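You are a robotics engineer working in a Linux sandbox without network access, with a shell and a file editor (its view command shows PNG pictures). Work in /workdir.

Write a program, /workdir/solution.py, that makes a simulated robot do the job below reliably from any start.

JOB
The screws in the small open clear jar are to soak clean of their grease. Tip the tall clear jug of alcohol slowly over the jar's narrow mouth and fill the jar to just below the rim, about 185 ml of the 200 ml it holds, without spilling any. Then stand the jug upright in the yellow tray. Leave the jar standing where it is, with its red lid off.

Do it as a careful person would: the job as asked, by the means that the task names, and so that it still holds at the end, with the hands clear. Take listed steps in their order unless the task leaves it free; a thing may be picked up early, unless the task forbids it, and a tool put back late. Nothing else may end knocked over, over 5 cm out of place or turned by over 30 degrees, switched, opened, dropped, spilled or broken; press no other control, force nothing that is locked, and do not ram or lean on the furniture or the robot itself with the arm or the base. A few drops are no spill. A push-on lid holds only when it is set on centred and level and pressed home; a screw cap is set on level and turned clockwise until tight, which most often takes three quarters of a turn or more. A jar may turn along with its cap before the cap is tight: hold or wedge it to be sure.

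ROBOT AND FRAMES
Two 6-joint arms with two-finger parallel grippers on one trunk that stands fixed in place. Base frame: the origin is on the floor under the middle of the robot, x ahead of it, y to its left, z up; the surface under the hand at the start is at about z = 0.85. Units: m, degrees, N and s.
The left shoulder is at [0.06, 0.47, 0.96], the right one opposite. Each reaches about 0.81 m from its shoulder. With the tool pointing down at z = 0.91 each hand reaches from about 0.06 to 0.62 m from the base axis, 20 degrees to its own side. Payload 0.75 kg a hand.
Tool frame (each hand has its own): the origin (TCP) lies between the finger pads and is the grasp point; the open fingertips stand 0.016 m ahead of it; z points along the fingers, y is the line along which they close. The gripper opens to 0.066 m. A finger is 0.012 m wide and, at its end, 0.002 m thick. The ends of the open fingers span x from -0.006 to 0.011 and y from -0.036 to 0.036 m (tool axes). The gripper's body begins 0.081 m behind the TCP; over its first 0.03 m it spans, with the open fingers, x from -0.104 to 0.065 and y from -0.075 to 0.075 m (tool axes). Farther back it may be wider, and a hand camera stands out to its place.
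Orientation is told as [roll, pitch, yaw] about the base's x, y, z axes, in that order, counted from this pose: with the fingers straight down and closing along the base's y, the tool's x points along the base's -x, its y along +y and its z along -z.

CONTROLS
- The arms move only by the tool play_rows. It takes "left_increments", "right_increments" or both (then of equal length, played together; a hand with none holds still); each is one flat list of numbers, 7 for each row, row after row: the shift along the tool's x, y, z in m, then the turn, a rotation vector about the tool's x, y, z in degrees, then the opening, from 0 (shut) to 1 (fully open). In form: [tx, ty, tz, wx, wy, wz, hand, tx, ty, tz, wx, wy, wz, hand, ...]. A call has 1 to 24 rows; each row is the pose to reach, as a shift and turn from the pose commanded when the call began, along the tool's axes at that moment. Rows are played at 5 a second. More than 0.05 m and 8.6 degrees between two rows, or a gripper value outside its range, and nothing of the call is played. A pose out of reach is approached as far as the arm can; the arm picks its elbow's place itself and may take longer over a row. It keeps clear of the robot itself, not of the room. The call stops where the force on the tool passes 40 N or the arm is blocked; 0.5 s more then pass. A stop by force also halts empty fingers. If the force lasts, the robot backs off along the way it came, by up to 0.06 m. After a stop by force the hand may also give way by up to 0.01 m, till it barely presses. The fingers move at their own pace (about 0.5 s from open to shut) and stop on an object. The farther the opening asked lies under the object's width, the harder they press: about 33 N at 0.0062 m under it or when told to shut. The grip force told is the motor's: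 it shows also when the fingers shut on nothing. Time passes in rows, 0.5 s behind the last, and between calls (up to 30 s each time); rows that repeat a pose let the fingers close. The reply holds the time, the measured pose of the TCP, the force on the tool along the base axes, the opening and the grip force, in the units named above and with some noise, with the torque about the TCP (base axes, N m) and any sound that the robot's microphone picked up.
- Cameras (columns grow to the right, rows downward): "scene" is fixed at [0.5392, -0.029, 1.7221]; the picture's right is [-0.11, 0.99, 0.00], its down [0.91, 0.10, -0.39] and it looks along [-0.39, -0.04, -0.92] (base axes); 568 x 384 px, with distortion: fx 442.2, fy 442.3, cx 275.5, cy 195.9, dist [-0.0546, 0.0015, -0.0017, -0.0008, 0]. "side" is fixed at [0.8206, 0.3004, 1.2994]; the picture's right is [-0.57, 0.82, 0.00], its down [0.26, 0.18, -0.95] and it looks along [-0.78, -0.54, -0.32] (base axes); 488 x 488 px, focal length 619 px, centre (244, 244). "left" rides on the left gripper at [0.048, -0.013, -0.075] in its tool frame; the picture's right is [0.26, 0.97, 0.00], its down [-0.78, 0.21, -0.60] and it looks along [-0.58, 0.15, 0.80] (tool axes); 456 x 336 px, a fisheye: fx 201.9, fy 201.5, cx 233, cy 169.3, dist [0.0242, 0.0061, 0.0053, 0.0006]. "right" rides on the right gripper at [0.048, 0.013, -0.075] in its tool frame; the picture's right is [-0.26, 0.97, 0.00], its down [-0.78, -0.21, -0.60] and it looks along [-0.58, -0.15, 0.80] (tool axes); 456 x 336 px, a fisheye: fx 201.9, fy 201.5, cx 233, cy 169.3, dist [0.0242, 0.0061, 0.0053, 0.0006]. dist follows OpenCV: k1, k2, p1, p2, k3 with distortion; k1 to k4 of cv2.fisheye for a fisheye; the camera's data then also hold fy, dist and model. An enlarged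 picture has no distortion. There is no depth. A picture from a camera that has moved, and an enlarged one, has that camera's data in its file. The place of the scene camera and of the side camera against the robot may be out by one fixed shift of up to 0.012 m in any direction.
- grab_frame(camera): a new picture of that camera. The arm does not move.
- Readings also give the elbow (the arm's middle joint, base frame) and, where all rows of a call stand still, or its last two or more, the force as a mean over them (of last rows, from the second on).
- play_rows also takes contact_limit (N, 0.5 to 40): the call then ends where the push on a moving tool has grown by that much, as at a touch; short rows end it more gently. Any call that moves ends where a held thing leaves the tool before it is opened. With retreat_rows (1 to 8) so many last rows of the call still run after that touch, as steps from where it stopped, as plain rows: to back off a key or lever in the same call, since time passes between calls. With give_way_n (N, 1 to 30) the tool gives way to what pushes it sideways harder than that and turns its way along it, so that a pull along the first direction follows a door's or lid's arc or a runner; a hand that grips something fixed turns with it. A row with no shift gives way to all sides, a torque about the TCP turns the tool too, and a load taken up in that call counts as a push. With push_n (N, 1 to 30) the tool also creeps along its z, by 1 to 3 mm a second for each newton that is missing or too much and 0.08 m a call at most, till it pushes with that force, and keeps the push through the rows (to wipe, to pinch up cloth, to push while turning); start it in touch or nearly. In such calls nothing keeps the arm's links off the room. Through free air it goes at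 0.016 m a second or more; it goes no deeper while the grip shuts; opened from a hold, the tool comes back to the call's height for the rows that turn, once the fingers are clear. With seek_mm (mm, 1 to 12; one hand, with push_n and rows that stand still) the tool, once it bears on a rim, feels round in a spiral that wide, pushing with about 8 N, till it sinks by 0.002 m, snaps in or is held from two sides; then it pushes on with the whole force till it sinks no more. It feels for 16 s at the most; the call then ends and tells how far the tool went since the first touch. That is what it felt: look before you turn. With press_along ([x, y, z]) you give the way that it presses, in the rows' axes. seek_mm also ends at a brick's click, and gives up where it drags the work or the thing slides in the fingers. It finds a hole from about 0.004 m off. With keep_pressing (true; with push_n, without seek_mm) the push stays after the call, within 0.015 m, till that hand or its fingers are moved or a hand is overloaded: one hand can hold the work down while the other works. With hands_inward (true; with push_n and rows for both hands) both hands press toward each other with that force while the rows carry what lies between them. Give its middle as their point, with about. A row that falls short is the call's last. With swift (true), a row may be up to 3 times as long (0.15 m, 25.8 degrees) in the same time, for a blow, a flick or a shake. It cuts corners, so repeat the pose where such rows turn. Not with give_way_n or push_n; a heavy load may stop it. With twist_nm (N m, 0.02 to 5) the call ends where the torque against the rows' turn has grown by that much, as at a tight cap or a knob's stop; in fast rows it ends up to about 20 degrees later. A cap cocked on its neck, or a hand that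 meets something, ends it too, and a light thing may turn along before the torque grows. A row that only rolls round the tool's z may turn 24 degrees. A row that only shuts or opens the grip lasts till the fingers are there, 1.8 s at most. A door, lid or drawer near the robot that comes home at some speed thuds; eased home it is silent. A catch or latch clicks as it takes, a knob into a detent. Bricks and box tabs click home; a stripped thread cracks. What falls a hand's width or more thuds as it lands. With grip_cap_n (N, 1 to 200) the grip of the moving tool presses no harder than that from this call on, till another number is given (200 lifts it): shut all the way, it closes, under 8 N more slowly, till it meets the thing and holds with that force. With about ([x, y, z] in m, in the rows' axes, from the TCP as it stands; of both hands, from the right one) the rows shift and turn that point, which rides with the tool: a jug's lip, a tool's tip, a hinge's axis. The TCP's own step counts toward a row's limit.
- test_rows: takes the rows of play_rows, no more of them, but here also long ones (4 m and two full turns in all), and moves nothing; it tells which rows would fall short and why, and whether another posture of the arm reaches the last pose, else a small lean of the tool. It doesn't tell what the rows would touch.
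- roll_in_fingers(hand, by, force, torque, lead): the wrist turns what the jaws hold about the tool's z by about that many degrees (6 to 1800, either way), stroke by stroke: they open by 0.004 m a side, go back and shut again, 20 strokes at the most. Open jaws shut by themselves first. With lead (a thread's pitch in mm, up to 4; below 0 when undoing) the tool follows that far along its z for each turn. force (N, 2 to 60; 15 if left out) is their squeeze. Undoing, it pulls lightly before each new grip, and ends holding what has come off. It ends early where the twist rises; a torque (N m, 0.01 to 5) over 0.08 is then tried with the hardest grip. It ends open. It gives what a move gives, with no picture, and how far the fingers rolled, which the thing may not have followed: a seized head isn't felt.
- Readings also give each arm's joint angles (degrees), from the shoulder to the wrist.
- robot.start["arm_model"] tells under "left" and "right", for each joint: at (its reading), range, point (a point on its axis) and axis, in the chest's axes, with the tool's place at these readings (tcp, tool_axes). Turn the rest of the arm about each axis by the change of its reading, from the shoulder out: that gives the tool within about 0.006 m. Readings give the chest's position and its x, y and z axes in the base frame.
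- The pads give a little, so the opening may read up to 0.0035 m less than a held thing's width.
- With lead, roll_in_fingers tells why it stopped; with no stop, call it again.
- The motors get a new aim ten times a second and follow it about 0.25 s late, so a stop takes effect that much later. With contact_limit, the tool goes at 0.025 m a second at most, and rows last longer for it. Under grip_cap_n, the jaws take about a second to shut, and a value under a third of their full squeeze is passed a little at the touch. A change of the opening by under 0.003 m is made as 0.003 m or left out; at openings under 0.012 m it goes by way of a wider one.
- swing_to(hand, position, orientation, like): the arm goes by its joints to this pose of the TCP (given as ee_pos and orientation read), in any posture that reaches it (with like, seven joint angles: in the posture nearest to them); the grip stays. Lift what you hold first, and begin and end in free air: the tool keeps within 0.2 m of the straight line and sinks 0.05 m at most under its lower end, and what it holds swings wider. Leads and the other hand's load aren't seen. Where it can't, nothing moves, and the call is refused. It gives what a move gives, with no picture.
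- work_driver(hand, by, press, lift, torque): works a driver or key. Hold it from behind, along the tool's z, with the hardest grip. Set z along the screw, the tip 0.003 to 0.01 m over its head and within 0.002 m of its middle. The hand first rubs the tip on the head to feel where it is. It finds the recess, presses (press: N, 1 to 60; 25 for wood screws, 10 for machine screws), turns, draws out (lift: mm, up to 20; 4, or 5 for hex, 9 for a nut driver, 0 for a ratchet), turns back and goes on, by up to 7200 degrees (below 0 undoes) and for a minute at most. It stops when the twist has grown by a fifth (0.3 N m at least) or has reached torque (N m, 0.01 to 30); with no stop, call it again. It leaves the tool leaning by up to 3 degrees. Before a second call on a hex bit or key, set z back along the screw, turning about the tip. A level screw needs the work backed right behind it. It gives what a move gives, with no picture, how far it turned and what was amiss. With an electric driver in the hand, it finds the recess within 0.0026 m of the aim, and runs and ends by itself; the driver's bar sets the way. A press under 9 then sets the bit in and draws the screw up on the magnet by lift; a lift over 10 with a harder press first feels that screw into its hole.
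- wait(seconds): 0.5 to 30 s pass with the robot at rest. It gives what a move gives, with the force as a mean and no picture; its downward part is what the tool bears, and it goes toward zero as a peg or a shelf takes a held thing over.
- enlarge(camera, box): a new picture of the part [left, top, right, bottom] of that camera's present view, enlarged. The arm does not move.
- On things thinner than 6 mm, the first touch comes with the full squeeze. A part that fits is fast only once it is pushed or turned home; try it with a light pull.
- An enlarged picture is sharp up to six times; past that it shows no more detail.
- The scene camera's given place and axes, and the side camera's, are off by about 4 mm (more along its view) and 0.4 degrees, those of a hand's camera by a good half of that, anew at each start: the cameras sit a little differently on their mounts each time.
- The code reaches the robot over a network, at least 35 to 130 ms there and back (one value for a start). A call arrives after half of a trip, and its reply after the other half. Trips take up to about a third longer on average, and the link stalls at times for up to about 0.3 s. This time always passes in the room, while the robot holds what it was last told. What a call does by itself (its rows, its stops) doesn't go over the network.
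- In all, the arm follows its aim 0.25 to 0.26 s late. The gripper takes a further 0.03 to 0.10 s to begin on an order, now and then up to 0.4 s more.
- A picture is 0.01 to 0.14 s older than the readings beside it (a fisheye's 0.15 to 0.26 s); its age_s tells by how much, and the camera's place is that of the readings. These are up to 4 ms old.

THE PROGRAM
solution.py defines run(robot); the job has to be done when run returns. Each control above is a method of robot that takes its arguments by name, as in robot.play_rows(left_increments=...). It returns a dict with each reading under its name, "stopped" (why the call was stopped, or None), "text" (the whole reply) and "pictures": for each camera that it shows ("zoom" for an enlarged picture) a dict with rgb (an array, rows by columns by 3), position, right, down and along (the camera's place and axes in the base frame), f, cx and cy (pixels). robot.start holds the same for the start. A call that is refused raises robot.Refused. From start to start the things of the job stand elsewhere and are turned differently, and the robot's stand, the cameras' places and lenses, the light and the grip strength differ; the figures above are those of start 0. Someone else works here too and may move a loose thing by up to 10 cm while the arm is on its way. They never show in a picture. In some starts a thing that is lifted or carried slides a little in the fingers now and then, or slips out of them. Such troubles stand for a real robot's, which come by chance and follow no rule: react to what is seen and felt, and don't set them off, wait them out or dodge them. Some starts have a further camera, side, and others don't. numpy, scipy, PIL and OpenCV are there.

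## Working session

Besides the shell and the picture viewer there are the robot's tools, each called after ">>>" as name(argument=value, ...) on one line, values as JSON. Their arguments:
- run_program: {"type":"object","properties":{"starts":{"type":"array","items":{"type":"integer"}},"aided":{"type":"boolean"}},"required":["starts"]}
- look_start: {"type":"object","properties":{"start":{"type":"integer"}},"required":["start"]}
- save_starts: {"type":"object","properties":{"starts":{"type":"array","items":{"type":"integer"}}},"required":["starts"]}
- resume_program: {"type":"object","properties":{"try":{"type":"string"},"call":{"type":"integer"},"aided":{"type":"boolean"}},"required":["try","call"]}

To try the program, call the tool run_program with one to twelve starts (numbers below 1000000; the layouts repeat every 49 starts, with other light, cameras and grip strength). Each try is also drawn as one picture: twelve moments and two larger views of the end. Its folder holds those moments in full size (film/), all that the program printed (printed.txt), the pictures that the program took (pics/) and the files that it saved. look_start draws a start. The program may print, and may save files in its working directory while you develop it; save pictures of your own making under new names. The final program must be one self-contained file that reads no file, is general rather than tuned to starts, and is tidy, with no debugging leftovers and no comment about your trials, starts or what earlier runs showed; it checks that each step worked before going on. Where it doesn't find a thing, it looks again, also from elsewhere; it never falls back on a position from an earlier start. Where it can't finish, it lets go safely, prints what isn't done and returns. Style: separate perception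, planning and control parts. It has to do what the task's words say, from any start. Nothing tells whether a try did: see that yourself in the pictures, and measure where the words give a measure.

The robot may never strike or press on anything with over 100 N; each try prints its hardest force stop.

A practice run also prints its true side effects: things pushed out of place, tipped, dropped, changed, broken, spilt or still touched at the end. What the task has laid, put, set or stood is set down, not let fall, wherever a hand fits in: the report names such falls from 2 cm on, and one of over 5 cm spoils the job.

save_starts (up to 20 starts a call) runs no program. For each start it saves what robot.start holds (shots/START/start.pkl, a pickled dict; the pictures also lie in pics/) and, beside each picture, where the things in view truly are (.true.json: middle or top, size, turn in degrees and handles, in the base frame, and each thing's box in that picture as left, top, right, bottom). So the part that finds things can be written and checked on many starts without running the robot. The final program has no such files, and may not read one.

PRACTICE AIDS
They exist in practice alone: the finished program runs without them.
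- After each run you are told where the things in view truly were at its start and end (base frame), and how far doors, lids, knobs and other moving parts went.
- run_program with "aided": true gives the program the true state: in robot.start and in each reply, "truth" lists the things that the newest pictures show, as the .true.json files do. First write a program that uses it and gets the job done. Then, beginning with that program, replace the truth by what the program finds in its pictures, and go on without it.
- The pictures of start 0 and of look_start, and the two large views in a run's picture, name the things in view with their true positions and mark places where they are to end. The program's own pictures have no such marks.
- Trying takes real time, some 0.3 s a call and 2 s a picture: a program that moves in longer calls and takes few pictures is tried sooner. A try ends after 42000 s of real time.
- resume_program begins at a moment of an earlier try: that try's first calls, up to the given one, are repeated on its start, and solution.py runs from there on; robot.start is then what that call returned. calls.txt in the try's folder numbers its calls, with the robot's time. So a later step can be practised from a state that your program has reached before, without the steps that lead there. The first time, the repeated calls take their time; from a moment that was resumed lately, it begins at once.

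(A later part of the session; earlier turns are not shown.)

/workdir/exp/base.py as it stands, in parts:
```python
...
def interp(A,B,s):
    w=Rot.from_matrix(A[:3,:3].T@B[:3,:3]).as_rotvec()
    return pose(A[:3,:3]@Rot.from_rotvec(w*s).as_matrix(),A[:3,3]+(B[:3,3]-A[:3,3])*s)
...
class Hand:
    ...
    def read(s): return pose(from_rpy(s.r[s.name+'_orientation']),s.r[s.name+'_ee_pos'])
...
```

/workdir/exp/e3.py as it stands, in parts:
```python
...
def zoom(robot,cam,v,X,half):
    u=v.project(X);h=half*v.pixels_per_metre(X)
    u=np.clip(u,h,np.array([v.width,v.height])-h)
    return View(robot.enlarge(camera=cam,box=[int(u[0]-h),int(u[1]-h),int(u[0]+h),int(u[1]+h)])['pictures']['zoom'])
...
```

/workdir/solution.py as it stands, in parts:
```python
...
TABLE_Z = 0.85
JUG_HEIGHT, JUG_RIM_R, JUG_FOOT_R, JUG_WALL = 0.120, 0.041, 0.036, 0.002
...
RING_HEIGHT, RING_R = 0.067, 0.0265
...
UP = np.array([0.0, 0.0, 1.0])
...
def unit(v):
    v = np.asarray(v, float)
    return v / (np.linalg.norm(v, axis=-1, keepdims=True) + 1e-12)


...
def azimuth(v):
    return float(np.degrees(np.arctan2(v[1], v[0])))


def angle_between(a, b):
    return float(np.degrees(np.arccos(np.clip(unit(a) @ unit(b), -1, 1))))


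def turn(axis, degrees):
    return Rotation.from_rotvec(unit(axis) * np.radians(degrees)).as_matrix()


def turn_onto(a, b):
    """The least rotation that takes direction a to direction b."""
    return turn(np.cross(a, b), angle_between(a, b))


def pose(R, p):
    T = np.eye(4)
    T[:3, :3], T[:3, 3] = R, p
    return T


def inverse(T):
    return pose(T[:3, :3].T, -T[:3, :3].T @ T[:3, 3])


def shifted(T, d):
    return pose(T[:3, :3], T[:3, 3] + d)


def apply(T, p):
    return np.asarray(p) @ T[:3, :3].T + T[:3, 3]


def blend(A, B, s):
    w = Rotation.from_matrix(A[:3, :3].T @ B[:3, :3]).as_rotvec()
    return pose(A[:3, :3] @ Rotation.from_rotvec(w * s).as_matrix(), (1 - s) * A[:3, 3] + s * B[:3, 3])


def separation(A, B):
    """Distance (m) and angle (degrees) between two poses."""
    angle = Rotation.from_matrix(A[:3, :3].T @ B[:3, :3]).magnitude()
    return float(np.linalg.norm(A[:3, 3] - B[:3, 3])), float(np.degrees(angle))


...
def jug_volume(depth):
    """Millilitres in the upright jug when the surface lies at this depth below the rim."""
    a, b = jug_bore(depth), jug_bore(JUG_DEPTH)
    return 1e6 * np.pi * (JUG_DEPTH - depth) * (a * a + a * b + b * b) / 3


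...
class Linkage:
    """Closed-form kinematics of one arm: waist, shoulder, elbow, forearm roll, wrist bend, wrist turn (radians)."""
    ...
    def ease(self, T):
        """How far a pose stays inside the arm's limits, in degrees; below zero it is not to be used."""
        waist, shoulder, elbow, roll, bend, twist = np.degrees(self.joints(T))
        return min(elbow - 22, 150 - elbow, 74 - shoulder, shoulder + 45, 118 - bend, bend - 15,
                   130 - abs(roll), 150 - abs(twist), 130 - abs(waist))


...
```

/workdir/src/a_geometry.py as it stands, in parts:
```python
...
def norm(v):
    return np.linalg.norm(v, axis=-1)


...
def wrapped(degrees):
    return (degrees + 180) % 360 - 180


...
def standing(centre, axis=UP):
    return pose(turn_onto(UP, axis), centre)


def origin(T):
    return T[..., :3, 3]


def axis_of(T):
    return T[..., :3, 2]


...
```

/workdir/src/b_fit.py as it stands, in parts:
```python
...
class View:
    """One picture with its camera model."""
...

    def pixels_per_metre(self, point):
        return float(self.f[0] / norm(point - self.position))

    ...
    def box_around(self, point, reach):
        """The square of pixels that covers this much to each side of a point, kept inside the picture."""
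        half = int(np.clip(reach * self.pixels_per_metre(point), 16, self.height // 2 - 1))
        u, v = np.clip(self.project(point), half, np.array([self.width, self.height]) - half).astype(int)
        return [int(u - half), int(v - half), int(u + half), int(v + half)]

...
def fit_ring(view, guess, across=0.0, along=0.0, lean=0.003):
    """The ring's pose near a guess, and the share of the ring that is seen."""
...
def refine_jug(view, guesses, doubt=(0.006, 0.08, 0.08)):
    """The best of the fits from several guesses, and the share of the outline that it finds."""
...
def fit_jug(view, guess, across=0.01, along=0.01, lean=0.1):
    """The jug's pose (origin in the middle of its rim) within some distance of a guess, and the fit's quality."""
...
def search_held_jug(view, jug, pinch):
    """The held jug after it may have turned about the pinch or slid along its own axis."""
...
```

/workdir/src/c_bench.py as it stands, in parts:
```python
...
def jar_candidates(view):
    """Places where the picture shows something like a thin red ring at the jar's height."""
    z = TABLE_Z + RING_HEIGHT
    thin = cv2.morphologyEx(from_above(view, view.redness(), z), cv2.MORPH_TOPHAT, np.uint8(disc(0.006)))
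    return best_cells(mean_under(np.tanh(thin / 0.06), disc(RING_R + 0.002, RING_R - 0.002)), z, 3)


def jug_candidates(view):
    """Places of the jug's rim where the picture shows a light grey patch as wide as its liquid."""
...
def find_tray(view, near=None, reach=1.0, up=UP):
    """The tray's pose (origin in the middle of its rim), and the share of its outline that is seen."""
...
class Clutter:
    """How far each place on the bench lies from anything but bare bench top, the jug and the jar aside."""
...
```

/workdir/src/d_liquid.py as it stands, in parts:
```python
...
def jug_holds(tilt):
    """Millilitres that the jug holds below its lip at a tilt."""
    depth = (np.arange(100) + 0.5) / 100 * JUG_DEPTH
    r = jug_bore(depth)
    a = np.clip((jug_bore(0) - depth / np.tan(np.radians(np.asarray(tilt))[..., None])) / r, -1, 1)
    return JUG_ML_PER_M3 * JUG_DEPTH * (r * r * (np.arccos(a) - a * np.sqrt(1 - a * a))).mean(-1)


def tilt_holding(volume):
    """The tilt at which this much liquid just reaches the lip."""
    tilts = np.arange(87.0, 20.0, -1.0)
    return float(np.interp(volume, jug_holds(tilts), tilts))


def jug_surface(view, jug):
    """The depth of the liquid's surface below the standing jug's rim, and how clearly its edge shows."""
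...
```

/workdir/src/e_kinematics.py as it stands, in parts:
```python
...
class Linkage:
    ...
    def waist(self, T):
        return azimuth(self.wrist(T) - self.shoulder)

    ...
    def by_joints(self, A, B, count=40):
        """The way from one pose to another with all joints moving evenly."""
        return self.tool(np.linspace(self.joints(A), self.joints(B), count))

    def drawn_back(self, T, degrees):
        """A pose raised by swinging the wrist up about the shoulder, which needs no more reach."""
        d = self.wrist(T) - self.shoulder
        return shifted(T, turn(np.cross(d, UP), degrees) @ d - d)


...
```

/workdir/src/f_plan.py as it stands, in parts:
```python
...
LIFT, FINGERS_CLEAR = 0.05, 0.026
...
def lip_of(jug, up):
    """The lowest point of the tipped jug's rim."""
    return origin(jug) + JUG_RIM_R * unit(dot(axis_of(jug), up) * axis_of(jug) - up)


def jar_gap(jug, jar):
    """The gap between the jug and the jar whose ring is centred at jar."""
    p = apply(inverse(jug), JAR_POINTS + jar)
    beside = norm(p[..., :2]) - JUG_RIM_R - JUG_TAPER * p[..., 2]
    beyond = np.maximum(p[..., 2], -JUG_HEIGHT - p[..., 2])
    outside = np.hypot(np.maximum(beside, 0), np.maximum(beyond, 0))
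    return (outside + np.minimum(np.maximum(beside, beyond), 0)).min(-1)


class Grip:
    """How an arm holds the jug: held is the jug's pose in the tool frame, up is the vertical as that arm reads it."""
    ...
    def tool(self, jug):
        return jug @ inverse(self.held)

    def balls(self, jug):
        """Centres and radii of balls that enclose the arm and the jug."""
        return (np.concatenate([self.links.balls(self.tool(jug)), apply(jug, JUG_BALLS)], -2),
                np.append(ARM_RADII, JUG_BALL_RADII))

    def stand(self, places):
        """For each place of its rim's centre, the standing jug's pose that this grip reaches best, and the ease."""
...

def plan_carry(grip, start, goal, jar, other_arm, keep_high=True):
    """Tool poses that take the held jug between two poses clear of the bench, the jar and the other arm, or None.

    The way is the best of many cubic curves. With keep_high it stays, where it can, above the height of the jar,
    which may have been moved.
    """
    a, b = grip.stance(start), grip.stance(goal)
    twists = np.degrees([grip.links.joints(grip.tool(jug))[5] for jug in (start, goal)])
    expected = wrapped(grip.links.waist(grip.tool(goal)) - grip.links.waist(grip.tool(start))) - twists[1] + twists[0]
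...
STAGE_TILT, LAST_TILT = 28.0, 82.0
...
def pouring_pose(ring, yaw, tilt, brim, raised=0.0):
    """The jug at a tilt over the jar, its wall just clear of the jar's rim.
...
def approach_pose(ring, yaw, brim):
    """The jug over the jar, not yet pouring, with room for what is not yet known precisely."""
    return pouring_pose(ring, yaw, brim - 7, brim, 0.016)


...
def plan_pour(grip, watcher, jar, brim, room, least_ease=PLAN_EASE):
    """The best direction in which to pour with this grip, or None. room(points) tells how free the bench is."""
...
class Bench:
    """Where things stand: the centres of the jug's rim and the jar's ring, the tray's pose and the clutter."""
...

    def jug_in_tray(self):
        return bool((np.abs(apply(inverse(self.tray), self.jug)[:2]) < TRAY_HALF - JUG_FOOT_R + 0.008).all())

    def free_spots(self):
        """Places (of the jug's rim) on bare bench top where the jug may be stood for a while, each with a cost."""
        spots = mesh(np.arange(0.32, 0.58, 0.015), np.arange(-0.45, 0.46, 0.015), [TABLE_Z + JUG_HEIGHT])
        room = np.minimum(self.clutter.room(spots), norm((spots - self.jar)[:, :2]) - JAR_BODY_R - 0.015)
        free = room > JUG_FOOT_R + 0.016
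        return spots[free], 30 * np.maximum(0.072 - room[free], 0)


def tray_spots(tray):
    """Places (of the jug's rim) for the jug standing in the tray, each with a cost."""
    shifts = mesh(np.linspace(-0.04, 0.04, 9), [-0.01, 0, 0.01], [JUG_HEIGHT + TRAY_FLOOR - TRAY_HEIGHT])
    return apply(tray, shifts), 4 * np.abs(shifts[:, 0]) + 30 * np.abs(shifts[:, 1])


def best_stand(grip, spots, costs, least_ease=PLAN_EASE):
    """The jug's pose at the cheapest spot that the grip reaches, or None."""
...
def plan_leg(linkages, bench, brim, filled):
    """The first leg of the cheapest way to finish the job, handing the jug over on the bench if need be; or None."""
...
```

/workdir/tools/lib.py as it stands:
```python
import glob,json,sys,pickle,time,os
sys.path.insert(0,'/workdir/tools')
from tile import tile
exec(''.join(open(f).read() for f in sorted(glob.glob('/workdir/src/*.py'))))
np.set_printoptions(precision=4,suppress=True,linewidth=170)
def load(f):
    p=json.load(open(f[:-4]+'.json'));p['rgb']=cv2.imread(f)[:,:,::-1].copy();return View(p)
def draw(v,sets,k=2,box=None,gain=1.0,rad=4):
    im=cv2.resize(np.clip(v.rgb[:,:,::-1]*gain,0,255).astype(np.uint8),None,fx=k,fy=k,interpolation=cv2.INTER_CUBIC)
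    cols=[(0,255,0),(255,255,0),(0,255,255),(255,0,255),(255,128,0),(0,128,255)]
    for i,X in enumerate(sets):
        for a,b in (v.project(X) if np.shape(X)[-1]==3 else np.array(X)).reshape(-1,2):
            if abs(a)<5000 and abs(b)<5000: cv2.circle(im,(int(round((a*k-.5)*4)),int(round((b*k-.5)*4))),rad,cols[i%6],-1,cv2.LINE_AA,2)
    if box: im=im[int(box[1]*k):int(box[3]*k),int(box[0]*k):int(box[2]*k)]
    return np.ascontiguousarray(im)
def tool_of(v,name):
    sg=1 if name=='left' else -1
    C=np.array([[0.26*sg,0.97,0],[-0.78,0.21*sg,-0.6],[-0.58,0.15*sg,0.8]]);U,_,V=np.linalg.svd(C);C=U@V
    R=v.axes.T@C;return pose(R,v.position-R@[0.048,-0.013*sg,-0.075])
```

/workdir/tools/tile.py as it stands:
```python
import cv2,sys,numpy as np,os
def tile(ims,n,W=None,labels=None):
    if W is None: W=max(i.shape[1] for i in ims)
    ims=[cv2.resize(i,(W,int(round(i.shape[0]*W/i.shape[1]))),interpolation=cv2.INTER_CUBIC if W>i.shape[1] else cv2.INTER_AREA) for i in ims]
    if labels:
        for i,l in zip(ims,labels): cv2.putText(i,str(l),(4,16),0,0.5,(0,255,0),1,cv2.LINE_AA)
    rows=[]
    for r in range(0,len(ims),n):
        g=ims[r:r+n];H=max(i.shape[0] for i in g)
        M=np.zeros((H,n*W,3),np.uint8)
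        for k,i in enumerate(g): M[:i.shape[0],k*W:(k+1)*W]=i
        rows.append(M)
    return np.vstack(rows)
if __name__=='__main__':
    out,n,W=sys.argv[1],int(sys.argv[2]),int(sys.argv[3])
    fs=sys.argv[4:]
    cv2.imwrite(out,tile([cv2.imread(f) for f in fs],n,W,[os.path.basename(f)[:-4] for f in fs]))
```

```bash
cd /workdir && cat > src/g_arm.py <<'E'
# ================================================================ control: one arm

TOOL_DOWN = np.diag([-1.0, 1.0, -1.0])
ROWS_PER_SECOND, ROWS_PER_CALL = 5, 24
JOINT_PLAY = np.radians([0.2, 1.0, 0.4, 0.35, 0.35, 0.4])


class Setback(Exception):
    """A step did not work out; the job is taken up again from a fresh look at the bench."""


def eased(count):
    return 0.5 - 0.5 * np.cos(np.pi * np.arange(1, count + 1) / count)


def stretches(path, speed, rate):
    """Cuts a dense path into eased runs of rows, one for each call; speed and rate of turn are peak values."""
    distance, angle = separation(path[:-1], path[1:])
    times = np.append(0, np.cumsum(np.maximum(distance / speed, angle / rate) + 1e-9))
    rows = np.pi / 2 * ROWS_PER_SECOND * times[-1]
    calls = int(rows // ROWS_PER_CALL) + 1
    for call in range(calls):
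        wanted = (call + eased(max(2, int(rows / calls) + 1))) / calls * times[-1]
        places = np.minimum(np.interp(wanted, times, np.arange(len(path))), len(path) - 1 - 1e-6)
        yield [blend(path[int(i)], path[int(i) + 1], [i % 1])[0] for i in places]


def take_picture(robot, camera):
    return View(robot.grab_frame(camera=camera)["pictures"][camera])


def enlarge(robot, camera, view, point, reach):
    """An enlarged picture of what lies round a point, for a camera that has not moved since it took view."""
    return View(robot.enlarge(camera=camera, box=view.box_around(point, reach))["pictures"]["zoom"])


class Arm:
    """Moves one arm along tool poses, leading each joint by what its friction and load hold back."""

    def __init__(self, robot, name):
        self.robot, self.name = robot, name
        self.links = Linkage(robot.start, name)
        self.opening = 1.0
        self.take_reading(robot.start)
        self.mount = inverse(View(robot.start["pictures"][name]).pose()) @ self.pose
        self.command = self.pose
        self.sag = np.radians([0.0, -0.7, 0.0, 0.0, 0.0, 0.0])

    def take_reading(self, reply):
        R = Rotation.from_euler("xyz", reply[self.name + "_orientation"], degrees=True).as_matrix()
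        self.pose = pose(R @ TOOL_DOWN, reply[self.name + "_ee_pos"])
        self.gap = reply[self.name + "_finger_gap"]

    def look(self):
        view = take_picture(self.robot, self.name)
        self.pose = view.pose() @ self.mount
        return view

    def play(self, commands):
        """Sends one command a row."""
        steps = inverse(self.command) @ np.array(commands)
        rows = np.column_stack([origin(steps), Rotation.from_matrix(steps[:, :3, :3]).as_rotvec(degrees=True),
                                np.full(len(steps), self.opening)])
        try:
            reply = self.robot.play_rows(**{self.name + "_increments": rows.ravel().tolist()})
        except self.robot.Refused as refusal:
            raise Setback(f"a move of the {self.name} arm was refused ({refusal})") from None
        self.take_reading(reply)
        if reply["stopped"]:
            self.command = self.links.tool(self.links.joints(self.pose) + self.sag)
            raise Setback(f"the {self.name} arm was stopped ({reply['stopped']})")
        self.command = commands[-1]

    def lead(self, poses):
        """The commands under which the tool should pass through these poses, and each joint's last sense."""
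        held = self.links.joints(self.pose)
        offset = self.links.joints(self.command) - held
        commands, sense = [], np.zeros(6)
        for wanted in self.links.joints(np.array(poses)):
            moving = np.abs(wanted - held) > np.radians(0.06)
            sense = np.where(moving, np.sign(wanted - held), sense)
            aim = np.where(sense != 0, self.sag + sense * JOINT_PLAY, offset)
            offset = offset + np.clip(aim - offset, -np.radians(1.3), np.radians(1.3))
            held = np.where(moving, wanted, held)
            commands.append(self.links.tool(held + offset))
        return commands, sense

    def follow(self, poses, in_free_air=True):
        """Plays one pose a row; in free air, it learns each joint's sag from how far it trails its command."""
        before = self.links.joints(self.pose)
        commands, sense = self.lead(poses)
        self.play(commands)
        if in_free_air:
            now = self.links.joints(self.pose)
            lag = self.links.joints(self.command) - now
            slid = (np.abs(now - before) > np.radians(0.15)) & (sense != 0)
            self.sag = np.where(slid, lag - sense * JOINT_PLAY, np.clip(self.sag, lag - JOINT_PLAY, lag + JOINT_PLAY))

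    def glide(self, path, speed, rate):
        for poses in stretches(path, speed, rate):
            self.follow(poses)

    def move(self, T, speed=0.08, rate=20.0):
        self.glide(np.array([self.pose, T]), speed, rate)

    def swing(self, T):
        self.glide(self.links.by_joints(self.pose, T), 0.17, 32.0)

    def park(self):
        parked = self.links.tool(PARK_JOINTS)
        if separation(self.pose, parked)[0] > 0.04:
            self.swing(parked)

    def set_opening(self, *openings):
        for self.opening in openings:
            self.play([self.command] * 3)
E
cat > src/h_survey.py <<'E'
# ================================================================ control: looking over the bench

JAR_FOUND, JUG_FOUND, TRAY_FOUND = 0.6, 0.5, 0.5
LOOKOUTS = np.radians([[-30, -10, 70, 0, 115, -30], [-60, 10, 50, 0, 115, -60]])


def find_jar(view, closer):
    """The centre of the jar's ring, or None. closer(point, reach) gives an enlarged picture."""
    fits = [fit_ring(view, standing(place), 0.008, *view.doubt()) for place in jar_candidates(view)]
    for ring, share in sorted(fits, key=lambda fit: -fit[1])[:2]:
        if share > 0.3:
            ring, share = fit_ring(closer(origin(ring), 0.06), ring, 0.006, *view.doubt())
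            if share > JAR_FOUND:
                return view.at_height(origin(ring), TABLE_Z + RING_HEIGHT)
    return None


def find_jug(view, closer, hints):
    """The centre of the standing jug's rim, or None. hints are places where it was last stood."""
    fits = [fit_jug(view, standing(place), 0.025, *view.doubt()) for place in [*hints, *jug_candidates(view)]]
    for jug, quality in sorted(fits, key=lambda fit: -fit[1])[:3]:
        if quality > 0.3:
            jug = standing(view.at_height(origin(jug), TABLE_Z + JUG_HEIGHT))
            jug, quality = fit_jug(closer(origin(jug) - 0.05 * UP, 0.09), jug, 0.012, *view.doubt())
            if quality > JUG_FOUND:
                return view.at_height(origin(jug), TABLE_Z + JUG_HEIGHT)
    return None


def viewpoints(robot, arms):
    """Names cameras one after another: the fixed ones, then those on the hands, each brought over the bench."""
    yield "scene"
    if "side" in robot.start["pictures"]:
        yield "side"
    for arm in arms:
        mirror = np.array([arm.links.side, 1, 1, 1, 1, arm.links.side])
        for joints in LOOKOUTS:
            arm.swing(arm.links.tool(joints * mirror))
            yield arm.name
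        arm.park()


def survey(robot, arms, hints):
    """Finds the jug, the jar and the tray with the arms out of the way."""
    for arm in arms:
        arm.park()
    jug = jar = tray = overview = None
    for camera in viewpoints(robot, arms):
        view = take_picture(robot, camera)
        overview = overview or view

        def closer(point, reach):
            return enlarge(robot, camera, view, point, reach)

        jar = find_jar(view, closer) if jar is None else jar
        jug = find_jug(view, closer, hints) if jug is None else jug
        if tray is None:
            tray, share = find_tray(view)
            tray = tray if share > TRAY_FOUND else None
        missing = [name for name, found in (("jug", jug), ("jar", jar), ("tray", tray)) if found is None]
        if not missing:
            for arm in arms:
                arm.park()
            return Bench(jug, jar, tray, Clutter(overview, jug, jar))
    raise Setback("no camera shows the " + " or the ".join(missing))
E
cat > src/i_carry.py <<'E'
# ================================================================ control: the jug in a hand

OPEN, HALF_SHUT, SHUT = 0.7, 0.3, 0.0
STANDING_FIT, HELD_FIT = 0.5, 0.36
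MOST_SLIDE = 0.010


class Carrier:
    """One arm picking up, carrying and setting down the jug.

    An arm's readings are a little off, so it works in its own frame: offset takes the bench's places there.
    """

    def __init__(self, arm, other, bench):
        self.arm, self.other, self.bench = arm, other, bench
        self.grip, self.holding = None, False
        self.offset, self.volume = np.zeros(3), None

    def jug(self):
        return self.arm.pose @ self.grip.held

    def up_at(self, tool):
        """The vertical as the arm reads it near a tool pose: its errors turn with the waist."""
        return turn(UP, self.arm.links.waist(tool)) @ self.up_at_zero_waist

    def sight_standing(self, jug, reach, lean):
        view = self.arm.look()
        jug, quality = fit_jug(view, jug, reach, reach, lean)
        if quality < STANDING_FIT:
            raise Setback("the jug is not where it stood")
        return view, jug

    def reach_for(self, lean):
        """Brings the open fingers round the jug's wall, and measures how much the jug holds."""
        arm, links = self.arm, self.arm.links
        self.grip = Grip.pinch(links, lean)
        jug = self.grip.stand(self.bench.jug)[0][0]
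        arm.opening = OPEN
        arm.swing(links.drawn_back(self.grip.tool(jug), 13))
        view, jug = self.sight_standing(jug, 0.035, 0.1)
        surfaces = [jug_surface(view, jug)]
        self.grip = reaching_pinch(links, lean, surfaces[0][0], jug)
        if self.grip is None:
            raise Setback("the jug is out of reach")
        arm.move(shifted(self.grip.tool(jug), (self.grip.depth() + FINGERS_CLEAR) * axis_of(jug)))
        view, jug = self.sight_standing(jug, 0.012, 0.05)
        surfaces.append(jug_surface(view, jug))
        self.volume = jug_volume(max(surfaces, key=lambda surface: surface[1])[0])
        self.grip.up, self.offset = axis_of(jug), origin(jug) - self.bench.jug
        self.up_at_zero_waist = turn(UP, -links.waist(arm.pose)) @ axis_of(jug)
        return jug

    def pinch(self, jug):
        """Closes on the wall of the standing jug, from just above it or from round it."""
        for _ in range(3):
            self.arm.move(self.grip.tool(jug), 0.05)
            _, jug = self.sight_standing(jug, 0.006, 0.02)
            if separation(self.arm.pose, self.grip.tool(jug))[0] < 0.003:
                break
        self.stood = jug
        self.grip = Grip(self.arm.links, inverse(self.arm.pose) @ jug, self.grip.up)
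        self.full_depth, self.quality = self.grip.depth(), 1.0
        self.arm.set_opening(HALF_SHUT, SHUT)
        self.holding = True
        self.check_hold()

    def pick_up(self, lean):
        self.pinch(self.reach_for(lean))
        for height in (0.5 * LIFT, LIFT):
            self.arm.move(shifted(self.arm.pose, (height - (origin(self.jug()) - origin(self.stood))[2]) * self.grip.up),
                          0.04)
            self.check_hold()

    def track(self):
        """Takes note of how the jug sits in the fingers, and returns the picture that shows it."""
        view = self.arm.look()
        jug, quality = refine_jug(view, [self.jug()])
        if quality < self.quality - 0.05:
            jug, quality = search_held_jug(view, self.jug(), origin(self.arm.pose))
        if self.arm.gap < 0.001:
            self.holding = False
            raise Setback("the jug is no longer in the fingers")
        if quality > HELD_FIT:
            self.grip.held, self.quality = inverse(self.arm.pose) @ jug, quality
        return view

    def check_hold(self):
        view = self.track()
        if self.grip.depth() < self.full_depth - MOST_SLIDE:
            raise Setback("the jug has slid in the fingers")
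        return view

    def carry(self, goal, keep_high=True, checked=True):
        """Takes the jug to a pose, looking at it after each stretch of the way."""
        path = plan_carry(self.grip, self.jug(), goal, self.bench.jar + self.offset,
                          self.other.links.balls(self.other.pose), keep_high)
        if path is None:
            raise Setback("there is no free way for the jug")
        for poses in stretches(path, 0.11, 22.0):
            self.arm.follow(poses)
            self.check_hold() if checked else self.track()

    def standing_at(self, spots, costs):
        """The jug's pose, in this arm's frame, at the best of the bench's spots that it reaches."""
        jug = best_stand(self.grip, spots + self.offset, costs, 4.0)
        if jug is None:
            raise Setback("there is no place for the jug within reach")
        self.grip.up = self.up_at(self.grip.tool(jug))
        return pose(turn_onto(axis_of(jug), self.grip.up) @ jug[:3, :3], origin(jug))

    def to_spot(self, costs=None, checked=True):
        """Carries the jug over a free spot of the bench, by default a near one."""
        spots, crowding = self.bench.free_spots()
        if costs is None:
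            costs = crowding + 5 * norm(spots + self.offset - origin(self.jug()))
        jug = self.standing_at(spots, costs)
        self.carry(shifted(jug, LIFT * UP), checked=checked)
        return jug

    def to_tray(self):
        """Carries the jug over the tray, following the tray if it is seen elsewhere."""
        self.bench.see_tray(take_picture(self.arm.robot, "scene"))
        for _ in range(3):
            jug = self.standing_at(*tray_spots(self.bench.tray))
            self.carry(shifted(jug, LIFT * UP))
            expected = origin(self.bench.tray) + self.offset
            tray, share = find_tray(self.arm.look(), expected, 0.13, self.grip.up)
            if share > 0.4:
                self.bench.tray = pose(turn(UP, azimuth(tray[:3, 0])),
                                       origin(self.bench.tray) + (origin(tray) - expected) * [1, 1, 0])
            elif not self.bench.see_tray(take_picture(self.arm.robot, "scene")):
                raise Setback("the tray is not where it stood")
            if self.bench.in_tray(origin(jug) - self.offset, 0.018):
                return jug
        raise Setback("the jug does not come over the tray")

    def set_down(self, jug):
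        """Lowers the jug from above a standing pose till the arm trails because the jug stands, and lets go."""
        arm, up = self.arm, axis_of(jug)
        arm.move(self.grip.tool(shifted(jug, 0.02 * up)), 0.05)
        self.track()
        start = arm.pose
        for depth in np.arange(0.008, 0.075, 0.008):
            before, aim = arm.pose, shifted(start, -depth * up)
            arm.follow(blend(shifted(aim, 0.008 * up), aim, np.arange(1, 5) / 4), in_free_air=False)
            if (origin(arm.pose) - origin(aim)) @ up > 0.007 and (origin(before) - origin(arm.pose)) @ up < 0.003:
                break
        else:
            raise Setback("the jug does not come to stand")
        place = origin(self.jug()) - self.offset
        self.let_go()
        return place

    def let_go(self):
        """Opens the fingers and draws them up out of the jug."""
        arm = self.arm
        arm.set_opening(0.15, OPEN)
        self.holding = False
        arm.move(shifted(arm.pose, (self.full_depth + FINGERS_CLEAR) * self.grip.up), 0.05)
        arm.move(arm.links.drawn_back(arm.pose, 8), 0.12)
E
cat > src/j_pour.py <<'E'
# ================================================================ control: the pour

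WANTED_ML = 185.0
CLING_TILT = 2.2
TIP_RATE, STEP_ROWS = 2.0, 7


class Pour:
    """Tips the jug over the jar while the other hand's camera watches.

    ring is the jar's ring in the pouring arm's frame, seen_ring the same in the watching arm's frame.
    """

    def __init__(self, carrier, jar_ml):
        self.carrier, self.arm, self.watcher = carrier, carrier.arm, carrier.other
        self.jar_ml, self.total_ml = jar_ml, jar_ml + carrier.volume
        self.brim = tilt_holding(carrier.volume)
        self.bias, self.misses = np.zeros(4), 0

    def take_places(self):
        """Brings the jug to its waiting place and the other hand to where it sees the jar."""
        carrier, bench = self.carrier, self.carrier.bench
        for _ in range(3):
            jar = bench.jar + carrier.offset
            self.plan = plan_pour(carrier.grip, self.watcher.links, jar, self.brim, bench.clutter.room, 4.0)
            if self.plan is None:
                raise Setback("the jar is out of reach")
            carrier.grip.up = carrier.up_at(carrier.grip.tool(self.plan.stage))
            carrier.carry(self.plan.stage)
            self.watcher.swing(self.plan.watch)
            self.wide = self.watcher.look()
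            ring, share = fit_ring(self.wide, standing(bench.jar), 0.035, 0.03, 0.1)
            if share > 0.4:
                ring, share = fit_ring(self.closer(origin(ring), 0.06), ring, 0.004, 0.015, 0.1)
            if share > JAR_FOUND:
                self.seen_ring, self.ring = ring, standing(jar, carrier.grip.up)
                return
            self.watcher.park()
            scene = take_picture(self.arm.robot, "scene")
            jar = find_jar(scene, lambda point, reach: enlarge(self.arm.robot, "scene", scene, point, reach))
            if jar is None:
                break
            bench.jar = jar
        raise Setback("the jar is not where it stood")

    def closer(self, point, reach):
        return enlarge(self.arm.robot, self.watcher.name, self.wide, point, reach)

    def locate(self):
        """Finds the ring in the pouring arm's frame from how the watching camera sees the waiting jug and the jar."""
        jug = self.carrier.jug()
        guess = facing(self.seen_ring, jug) @ inverse(facing(self.ring, jug)) @ jug
        seen, quality = fit_jug(self.closer(apply(guess, -0.06 * UP), 0.11), guess, 0.035, 0.03, 0.1)
        self.located = (quality, lip_state(self.seen_ring, seen), lip_state(self.ring, jug))
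        if quality > 0.3:
            self.seen_ring = facing(self.seen_ring, seen)
            self.ring = ring_for(lip_state(self.seen_ring, seen), jug, axis_of(self.ring))
        else:
            self.seen_ring = facing(self.seen_ring, guess)
            self.ring, share = fit_ring(self.arm.look(), self.ring, 0.03, 0.03, 0.03)
            if share < 0.4:
                raise Setback("no camera shows the jug and the jar together")
        self.carrier.bench.jar = origin(self.ring) - self.carrier.offset

    def measure(self, reach=0.0):
        """Updates the ring's pose from both hands' pictures; returns the lip's state.

        The watching camera tells best what lies across its line of sight, the pouring hand's camera the rest.
        """
        view = self.carrier.check_hold()
        jug = self.carrier.jug()
        expected = lip_state(self.ring, jug)
        ring, share = fit_ring(view, self.ring, reach, reach, 0.03 if reach else 0.003)
        own = lip_state(ring, jug)
        own_good = share > 0.35 and norm((own + self.bias - expected)[:3]) < 0.008 + 2 * reach

        self.zoom = self.closer(apply(self.seen_ring, [-0.02, 0, 0.025]), 0.085)
        self.seen_ring, ring_share = fit_ring(self.zoom, self.seen_ring, reach, 0.0, 0.01 if reach else 0.003)
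        guess = self.seen_ring @ inverse(facing(self.ring, jug)) @ jug
        seen, quality = fit_jug(self.zoom, guess, 0.004 + reach, 0.0, 0.02)
        watched = lip_state(self.seen_ring, seen)
        watched_good = quality > 0.15 and ring_share > 0.35 and norm((watched - expected)[:3]) < 0.008 + 2 * reach

        state = own + self.bias if own_good else expected.copy()
        if watched_good:
            sight = unit(apply(inverse(self.seen_ring), self.zoom.position))
            change = watched - state
            change[:3] -= 0.7 * (change[:3] @ sight) * sight
            state = state + change
            if own_good:
                self.bias += 0.5 * (state - own - self.bias)
        self.measured = (expected, own, share, watched, quality, ring_share, state)
        self.misses = 0 if own_good or watched_good else self.misses + 1
        if self.misses > 1:
            raise Setback("the lip is no longer seen over the jar")
        self.ring = ring_for(state, jug, axis_of(ring if own_good else self.ring))
        self.tilt = state[3]
        return state

    def tip(self, tilts, raised=0.0):
        self.arm.follow(self.carrier.grip.tool(pouring_pose(self.ring, self.plan.yaw, tilts, self.brim, raised)))

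    def tip_to(self, tilt, rate):
        rows = int(np.clip(np.ceil(abs(tilt - self.tilt) / rate * ROWS_PER_SECOND), 2, ROWS_PER_CALL))
        self.tip(np.linspace(self.tilt, tilt, rows + 1)[1:])
        self.measure()

    def line_up(self):
        """Brings the lip down over the mouth at a tilt just short of pouring."""
        self.carrier.carry(approach_pose(self.ring, self.plan.yaw, self.brim), keep_high=False)
        self.measure(0.012)
        for tilt, raised in ((self.brim - 4, 0.005), (self.brim - 2, 0.0)):
            self.arm.move(self.carrier.grip.tool(pouring_pose(self.ring, self.plan.yaw, tilt, self.brim, raised)),
                          0.02, 4.0)
            self.measure(0.005)

    def tilt_for(self, jar_ml):
        return min(tilt_holding(self.total_ml - jar_ml) + CLING_TILT, LAST_TILT)

    def fill(self):
        self.tip_to(self.brim + 7, TIP_RATE)
        while self.tilt < self.tilt_for(150) - 0.7:
            self.tip_to(min(self.tilt + TIP_RATE * STEP_ROWS / ROWS_PER_SECOND, self.tilt_for(150)), TIP_RATE)
        while self.tilt < self.tilt_for(WANTED_ML) - 0.4:
            self.tip_to(min(self.tilt + 1.2, self.tilt_for(WANTED_ML)), 1.2)
        self.jar_ml = WANTED_ML

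    def stop_flow(self):
        self.tip(self.tilt - 10 * eased(4), 0.004 * eased(4))
        self.tilt -= 10

    def withdraw(self):
        """Raises the jug off the jar and sends the watching hand away."""
        self.carrier.carry(self.plan.stage, keep_high=False, checked=False)
        self.watcher.park()

    def run(self):
        self.take_places()
        self.locate()
        self.line_up()
        self.fill()
        self.measure()
        self.stop_flow()
        self.measure()
        self.withdraw()
E
cat > src/k_job.py <<'E'
# ================================================================ control: the job

MOST_LEGS = 12


class Job:
    def __init__(self, robot):
        self.robot = robot
        self.arms = {name: Arm(robot, name) for name in ("left", "right")}
        self.jar_ml, self.filled, self.in_tray = 0.0, False, False
        self.brim, self.hints, self.carrier = tilt_holding(275.0), [], None

    def leg(self):
        """Looks over the bench and, unless the job is done, takes the jug one trip further."""
        arms = list(self.arms.values())
        bench = survey(self.robot, arms, self.hints)
        self.in_tray = bench.in_tray(bench.jug, -0.008)
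        if self.filled and self.in_tray:
            return
        leg = plan_leg([arm.links for arm in arms], bench, self.brim, self.filled)
        if leg is None:
            raise Setback("no hand reaches far enough")
        other = next(arm for arm in arms if arm.name != leg.name)
        carrier = self.carrier = Carrier(self.arms[leg.name], other, bench)
        carrier.pick_up(leg.lean)
        self.in_tray, self.brim = False, tilt_holding(carrier.volume)
        if leg.pours:
            Pour(carrier, self.jar_ml).run()
            self.filled = True
        self.hints = [carrier.set_down(carrier.to_tray() if leg.to_tray else carrier.to_spot(leg.spot_costs))]

    def recover(self):
        """Stands a jug that is still held on the bench, and clears the hands."""
        carrier = self.carrier
        if carrier and carrier.holding:
            carrier.other.park()
            carrier.track()
            near = norm((origin(carrier.jug()) - origin(carrier.stood))[:2]) < 0.02
            self.hints = [carrier.set_down(carrier.stood if near else carrier.to_spot(checked=False))]


def run(robot):
    job = Job(robot)
    for _ in range(MOST_LEGS):
        try:
            job.leg()
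        except Setback as setback:
            print("Starting again, because", setback)
            job.recover()
        if job.filled and job.in_tray:
            print("Done: the jar is filled and the jug stands in the tray.")
            return
    print("Not done.")
E
python - <<'E'
import re
p='/workdir/src/b_fit.py';s=open(p).read()
s=s.replace('''    def pixels_per_metre(self, point):''','''    def pose(self):
        return pose(Rotation.from_matrix(self.axes.T).as_matrix(), self.position)

    def doubt(self):
        """How far off a thing's distance and lean (radians) may seem: more so from a hand than from a fixed place."""
        return (0.02, 0.08) if self.fisheye else (0.0, 0.005)

    def at_height(self, point, z):
        """Where the line of sight through a point meets a height."""
        return self.position + (point - self.position) * (z - self.position[2]) / (point[2] - self.position[2])

    def pixels_per_metre(self, point):''')
open(p,'w').write(s)
p='/workdir/src/f_plan.py';s=open(p).read()
s=s.replace('''def jar_gap(jug, jar):''','''def facing(ring, jug):
    """The ring's pose, turned about its axis till x points the way the jug is tipped."""
    up = axis_of(ring)
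    aside = unit(np.cross(up, axis_of(jug)))
    return pose(np.column_stack([np.cross(aside, up), aside, up]), origin(ring))


def lip_state(ring, jug):
    """How far the lip lies ahead of, beside and above the ring's centre, and the jug's tilt."""
    up = axis_of(ring)
    return np.append(apply(inverse(facing(ring, jug)), lip_of(jug, up)), angle_between(up, axis_of(jug)))


def ring_for(state, jug, up):
    """The ring's pose that puts the jug into a lip state, with its axis as near to up as that allows."""
    up = turn(np.cross(axis_of(jug), up), state[3]) @ axis_of(jug)
    ring = facing(standing(np.zeros(3), up), jug)
    return shifted(ring, lip_of(jug, up) - apply(ring, state[:3]))


def jar_gap(jug, jar):''')
s=s.replace('''def plan_carry(grip,''','''def reaching_pinch(links, lean, surface, jug):
    """The pinch on a standing jug with the least lean, from a given one on, that is within reach; or None."""
    for more in (0, 4, 8, 12):
        grip = Grip.pinch(links, lean + more, surface)
        if links.ease(shifted(grip.tool(jug), np.outer([0, grip.depth() + FINGERS_CLEAR], UP))).min() > 2:
            return grip
    return None


def plan_carry(grip,''')
s=s.replace('''    def jug_in_tray(self):
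        return bool((np.abs(apply(inverse(self.tray), self.jug)[:2]) < TRAY_HALF - JUG_FOOT_R + 0.008).all())
''','''    def in_tray(self, place, margin):
        """Whether the jug, standing at a place, keeps this far from the tray's sides."""
        return bool((np.abs(apply(inverse(self.tray), place)[:2]) < TRAY_HALF - JUG_FOOT_R - margin).all())

    def see_tray(self, view):
        """Takes the tray's pose from a fixed camera's picture, if that shows it."""
        tray, share = find_tray(view)
        if share > TRAY_FOUND:
            self.tray = tray
        return share > TRAY_FOUND
''')
open(p,'w').write(s)
E
cat > exp/dev2.py <<'E'


# ---- dev instrumentation
import time as _time, pickle as _pickle, os as _os, traceback as _tb
np.set_printoptions(precision=4,suppress=True,linewidth=200)
try: START=int(_os.getcwd().split('start')[-1])
except Exception: START=-1
_log=open('log.txt','w');_T=[0.0,0]
def log(*a):
    print('%5.1f #%d'%tuple(_T),*a,file=_log);_log.flush()
def mm(v): return np.round(np.asarray(v)*1000,1)
def st(s): return '[%5.1f %5.1f %5.1f %5.1f]'%(s[0]*1e3,s[1]*1e3,s[2]*1e3-15.5,s[3])
class Logged:
    def __init__(s,robot): s._r=robot;s.start=robot.start;s.Refused=robot.Refused;s.t0=_time.time();s.last=robot.start
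    def __getattr__(s,k):
        def call(**kw):
            r=getattr(s._r,k)(**kw);_T[1]+=1;s.last=r
            if r.get('t'): _T[0]=r['t']
            return r
        return call
def thing(r,name):
    for t in r.get('truth',[]):
        if t['name']==name: return t
def wrap(owner,name,after):
    f=owner[name] if isinstance(owner,dict) else getattr(owner,name)
    def g(*a,**k):
        t=_time.process_time()
        try: r=f(*a,**k)
        except Setback as e:
            log(name,'SETBACK',e);raise
        x=after(r,*a)
        if x is not None: log(name,x,'(%.2fs)'%(_time.process_time()-t))
        return r
    if isinstance(owner,dict): owner[name]=g
    else: setattr(owner,name,g)
G=globals();SAVE=[]
def keep(kind,**k):
    SAVE.append(dict(kind=kind,t=_T[0],n=_T[1],**k));_pickle.dump(SAVE,open('save.pkl','wb'))
wrap(G,'survey',lambda b,*a:f'jug {mm(b.jug)} jar {mm(b.jar)} tray {mm(origin(b.tray))}')
wrap(G,'plan_leg',lambda l,*a:l and f'{l.name} lean {l.lean} pours {l.pours} tray {l.to_tray} cost {l.cost:.1f}')
wrap(G,'fit_jug',lambda r,v,g,*a:(keep('fit_jug',guess=g,fit=r[0],q=r[1]),None if v.fisheye is False and v.width!=v.height and v.dist is not None or (len(a)>2 and a[2]==0.02 and a[1]==0) else f'{mm(origin(r[0])-origin(g))} lean {angle_between(axis_of(r[0]),axis_of(g)):.1f} q {r[1]:.2f}')[1])
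wrap(G,'jug_surface',lambda r,*a:f'{mm(r[0])} V {jug_volume(r[0]):.0f} score {r[1]:.2f}')
wrap(G,'search_held_jug',lambda r,v,g,*a:f'{mm(origin(r[0])-origin(g))} q {r[1]:.2f}')
wrap(G,'find_tray',lambda r,v,*a:f'{mm(origin(r[0]))} share {r[1]:.2f} '+(f'off {mm(origin(r[0])-a[0])}' if a else ''))
wrap(Carrier,'track',lambda r,c:(keep('track',jug=c.jug(),tool=c.arm.pose),f'centre {mm(origin(c.grip.held))} axis {np.round(axis_of(c.grip.held),3)} depth {mm(c.grip.depth())} q {c.quality:.2f} gap {c.arm.gap} tilt {angle_between(axis_of(c.jug()),c.grip.up):.1f} '+str((thing(c.arm.robot.last,"alcohol jug") or {}).get("tilt","")))[1])
wrap(Carrier,'reach_for',lambda r,c,*a:f'offset {mm(c.offset)} up {c.grip.up} V {c.volume:.0f}')
wrap(Carrier,'set_down',lambda r,c,j:f'at {mm(r)} vs plan {mm(r+c.offset-origin(j))}')
wrap(Carrier,'let_go',lambda r,c:'')
wrap(Arm,'follow',lambda r,a,p,*k:f'{a.name} n {len(p)} err {mm(origin(a.pose)-origin(p[-1]))} {separation(a.pose,p[-1])[1]:.1f} ease {a.links.ease(np.array(p)).min():.0f} z {a.pose[2,3]:.4f}')
wrap(Pour,'take_places',lambda r,p:f'yaw {p.plan.yaw} brim {p.brim:.1f} seen {mm(origin(p.seen_ring)-p.carrier.bench.jar)} {axis_of(p.seen_ring)} eye {wrapped(azimuth(p.wide.position-origin(p.seen_ring))-p.plan.yaw):.0f} {norm(p.wide.position-origin(p.seen_ring)):.2f}')
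wrap(Pour,'locate',lambda r,p:f'q {p.located[0]:.2f} seen {st(p.located[1])} expected {st(p.located[2])}')
def _m(r,p,*a):
    e,o,sh,w,q,rs,s=p.measured;keep('measure',ring=p.seen_ring,state=s,own=o,watched=w,total=p.total_ml,brim=p.brim)
    return f'exp {st(e)} own {st(o)} {sh:.2f} obs {st(w)} {q:.2f} {rs:.2f} -> {st(s)} ff {p.total_ml-jug_holds(s[3]-CLING_TILT):.0f}'
wrap(Pour,'measure',_m)
_run=run
def run(robot):
    robot=Logged(robot)
    try: _run(robot)
    except Exception:
        log(_tb.format_exc());print(_tb.format_exc()[-600:])
    log('end real %.0f'%(_time.time()-robot.t0))
E
cat > tools/build.sh <<'E'
#!/bin/bash
# usage: build.sh [extra files]
cd /workdir; python - "$@" <<'P'
import sys,glob
parts=[open(f).read().strip('\n') for f in sorted(glob.glob('src/*.py'))+sys.argv[1:]]
open('solution.py','w').write('\n\n\n'.join(parts)+'\n')
compile(open('solution.py').read(),'solution.py','exec')
P
E
chmod +x tools/build.sh; tools/build.sh exp/dev2.py; python - <<'E'
exec(open('/workdir/tools/lib.py').read())
start=pickle.load(open('/workdir/shots/0/start.pkl','rb'))
print(start.keys())
for n in('left','right'):
    L=Linkage(start,n);print(L.tool(PARK_JOINTS))
    for j in LOOKOUTS:
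        T=L.tool(j*[L.side,1,1,1,1,L.side]);print(origin(T),T[:3,0],axis_of(T),L.ease(T))
E
```

```text
dict_keys(['stopped', 'text', 't', 'left_ee_pos', 'left_orientation', 'left_contact_force', 'left_torque', 'left_finger_gap', 'left_grasp_force', 'left_joint angles', 'left_elbow', 'right_ee_pos', 'right_orientation', 'right_contact_force', 'right_torque', 'right_finger_gap', 'right_grasp_force', 'right_joint angles', 'right_elbow', 'chest position', 'chest axes', 'pictures', 'arm_model'])
[[-1.      0.      0.      0.2373]
 [ 0.      1.      0.      0.47  ]
 [-0.      0.     -1.      1.1504]
 [ 0.      0.      0.      1.    ]]
[0.2541 0.358  1.2123] [-0.9971 -0.0016 -0.0755] [ 0.0755 -0.0436 -0.9962] 9.000000000252129
[0.2252 0.184  1.2123] [-0.999  -0.0016 -0.0436] [ 0.0436 -0.0755 -0.9962] 9.000000000150507
[[-1.      0.      0.      0.2374]
 [ 0.      1.      0.     -0.47  ]
 [-0.      0.     -1.      1.1503]
 [ 0.      0.      0.      1.    ]]
[ 0.2542 -0.3579  1.2122] [-0.9971  0.0016 -0.0755] [ 0.0755  0.0436 -0.9962] 9.000000000251973
[ 0.2253 -0.1839  1.2122] [-0.999   0.0016 -0.0436] [ 0.0436  0.0755 -0.9962] 9.00000000015045
```

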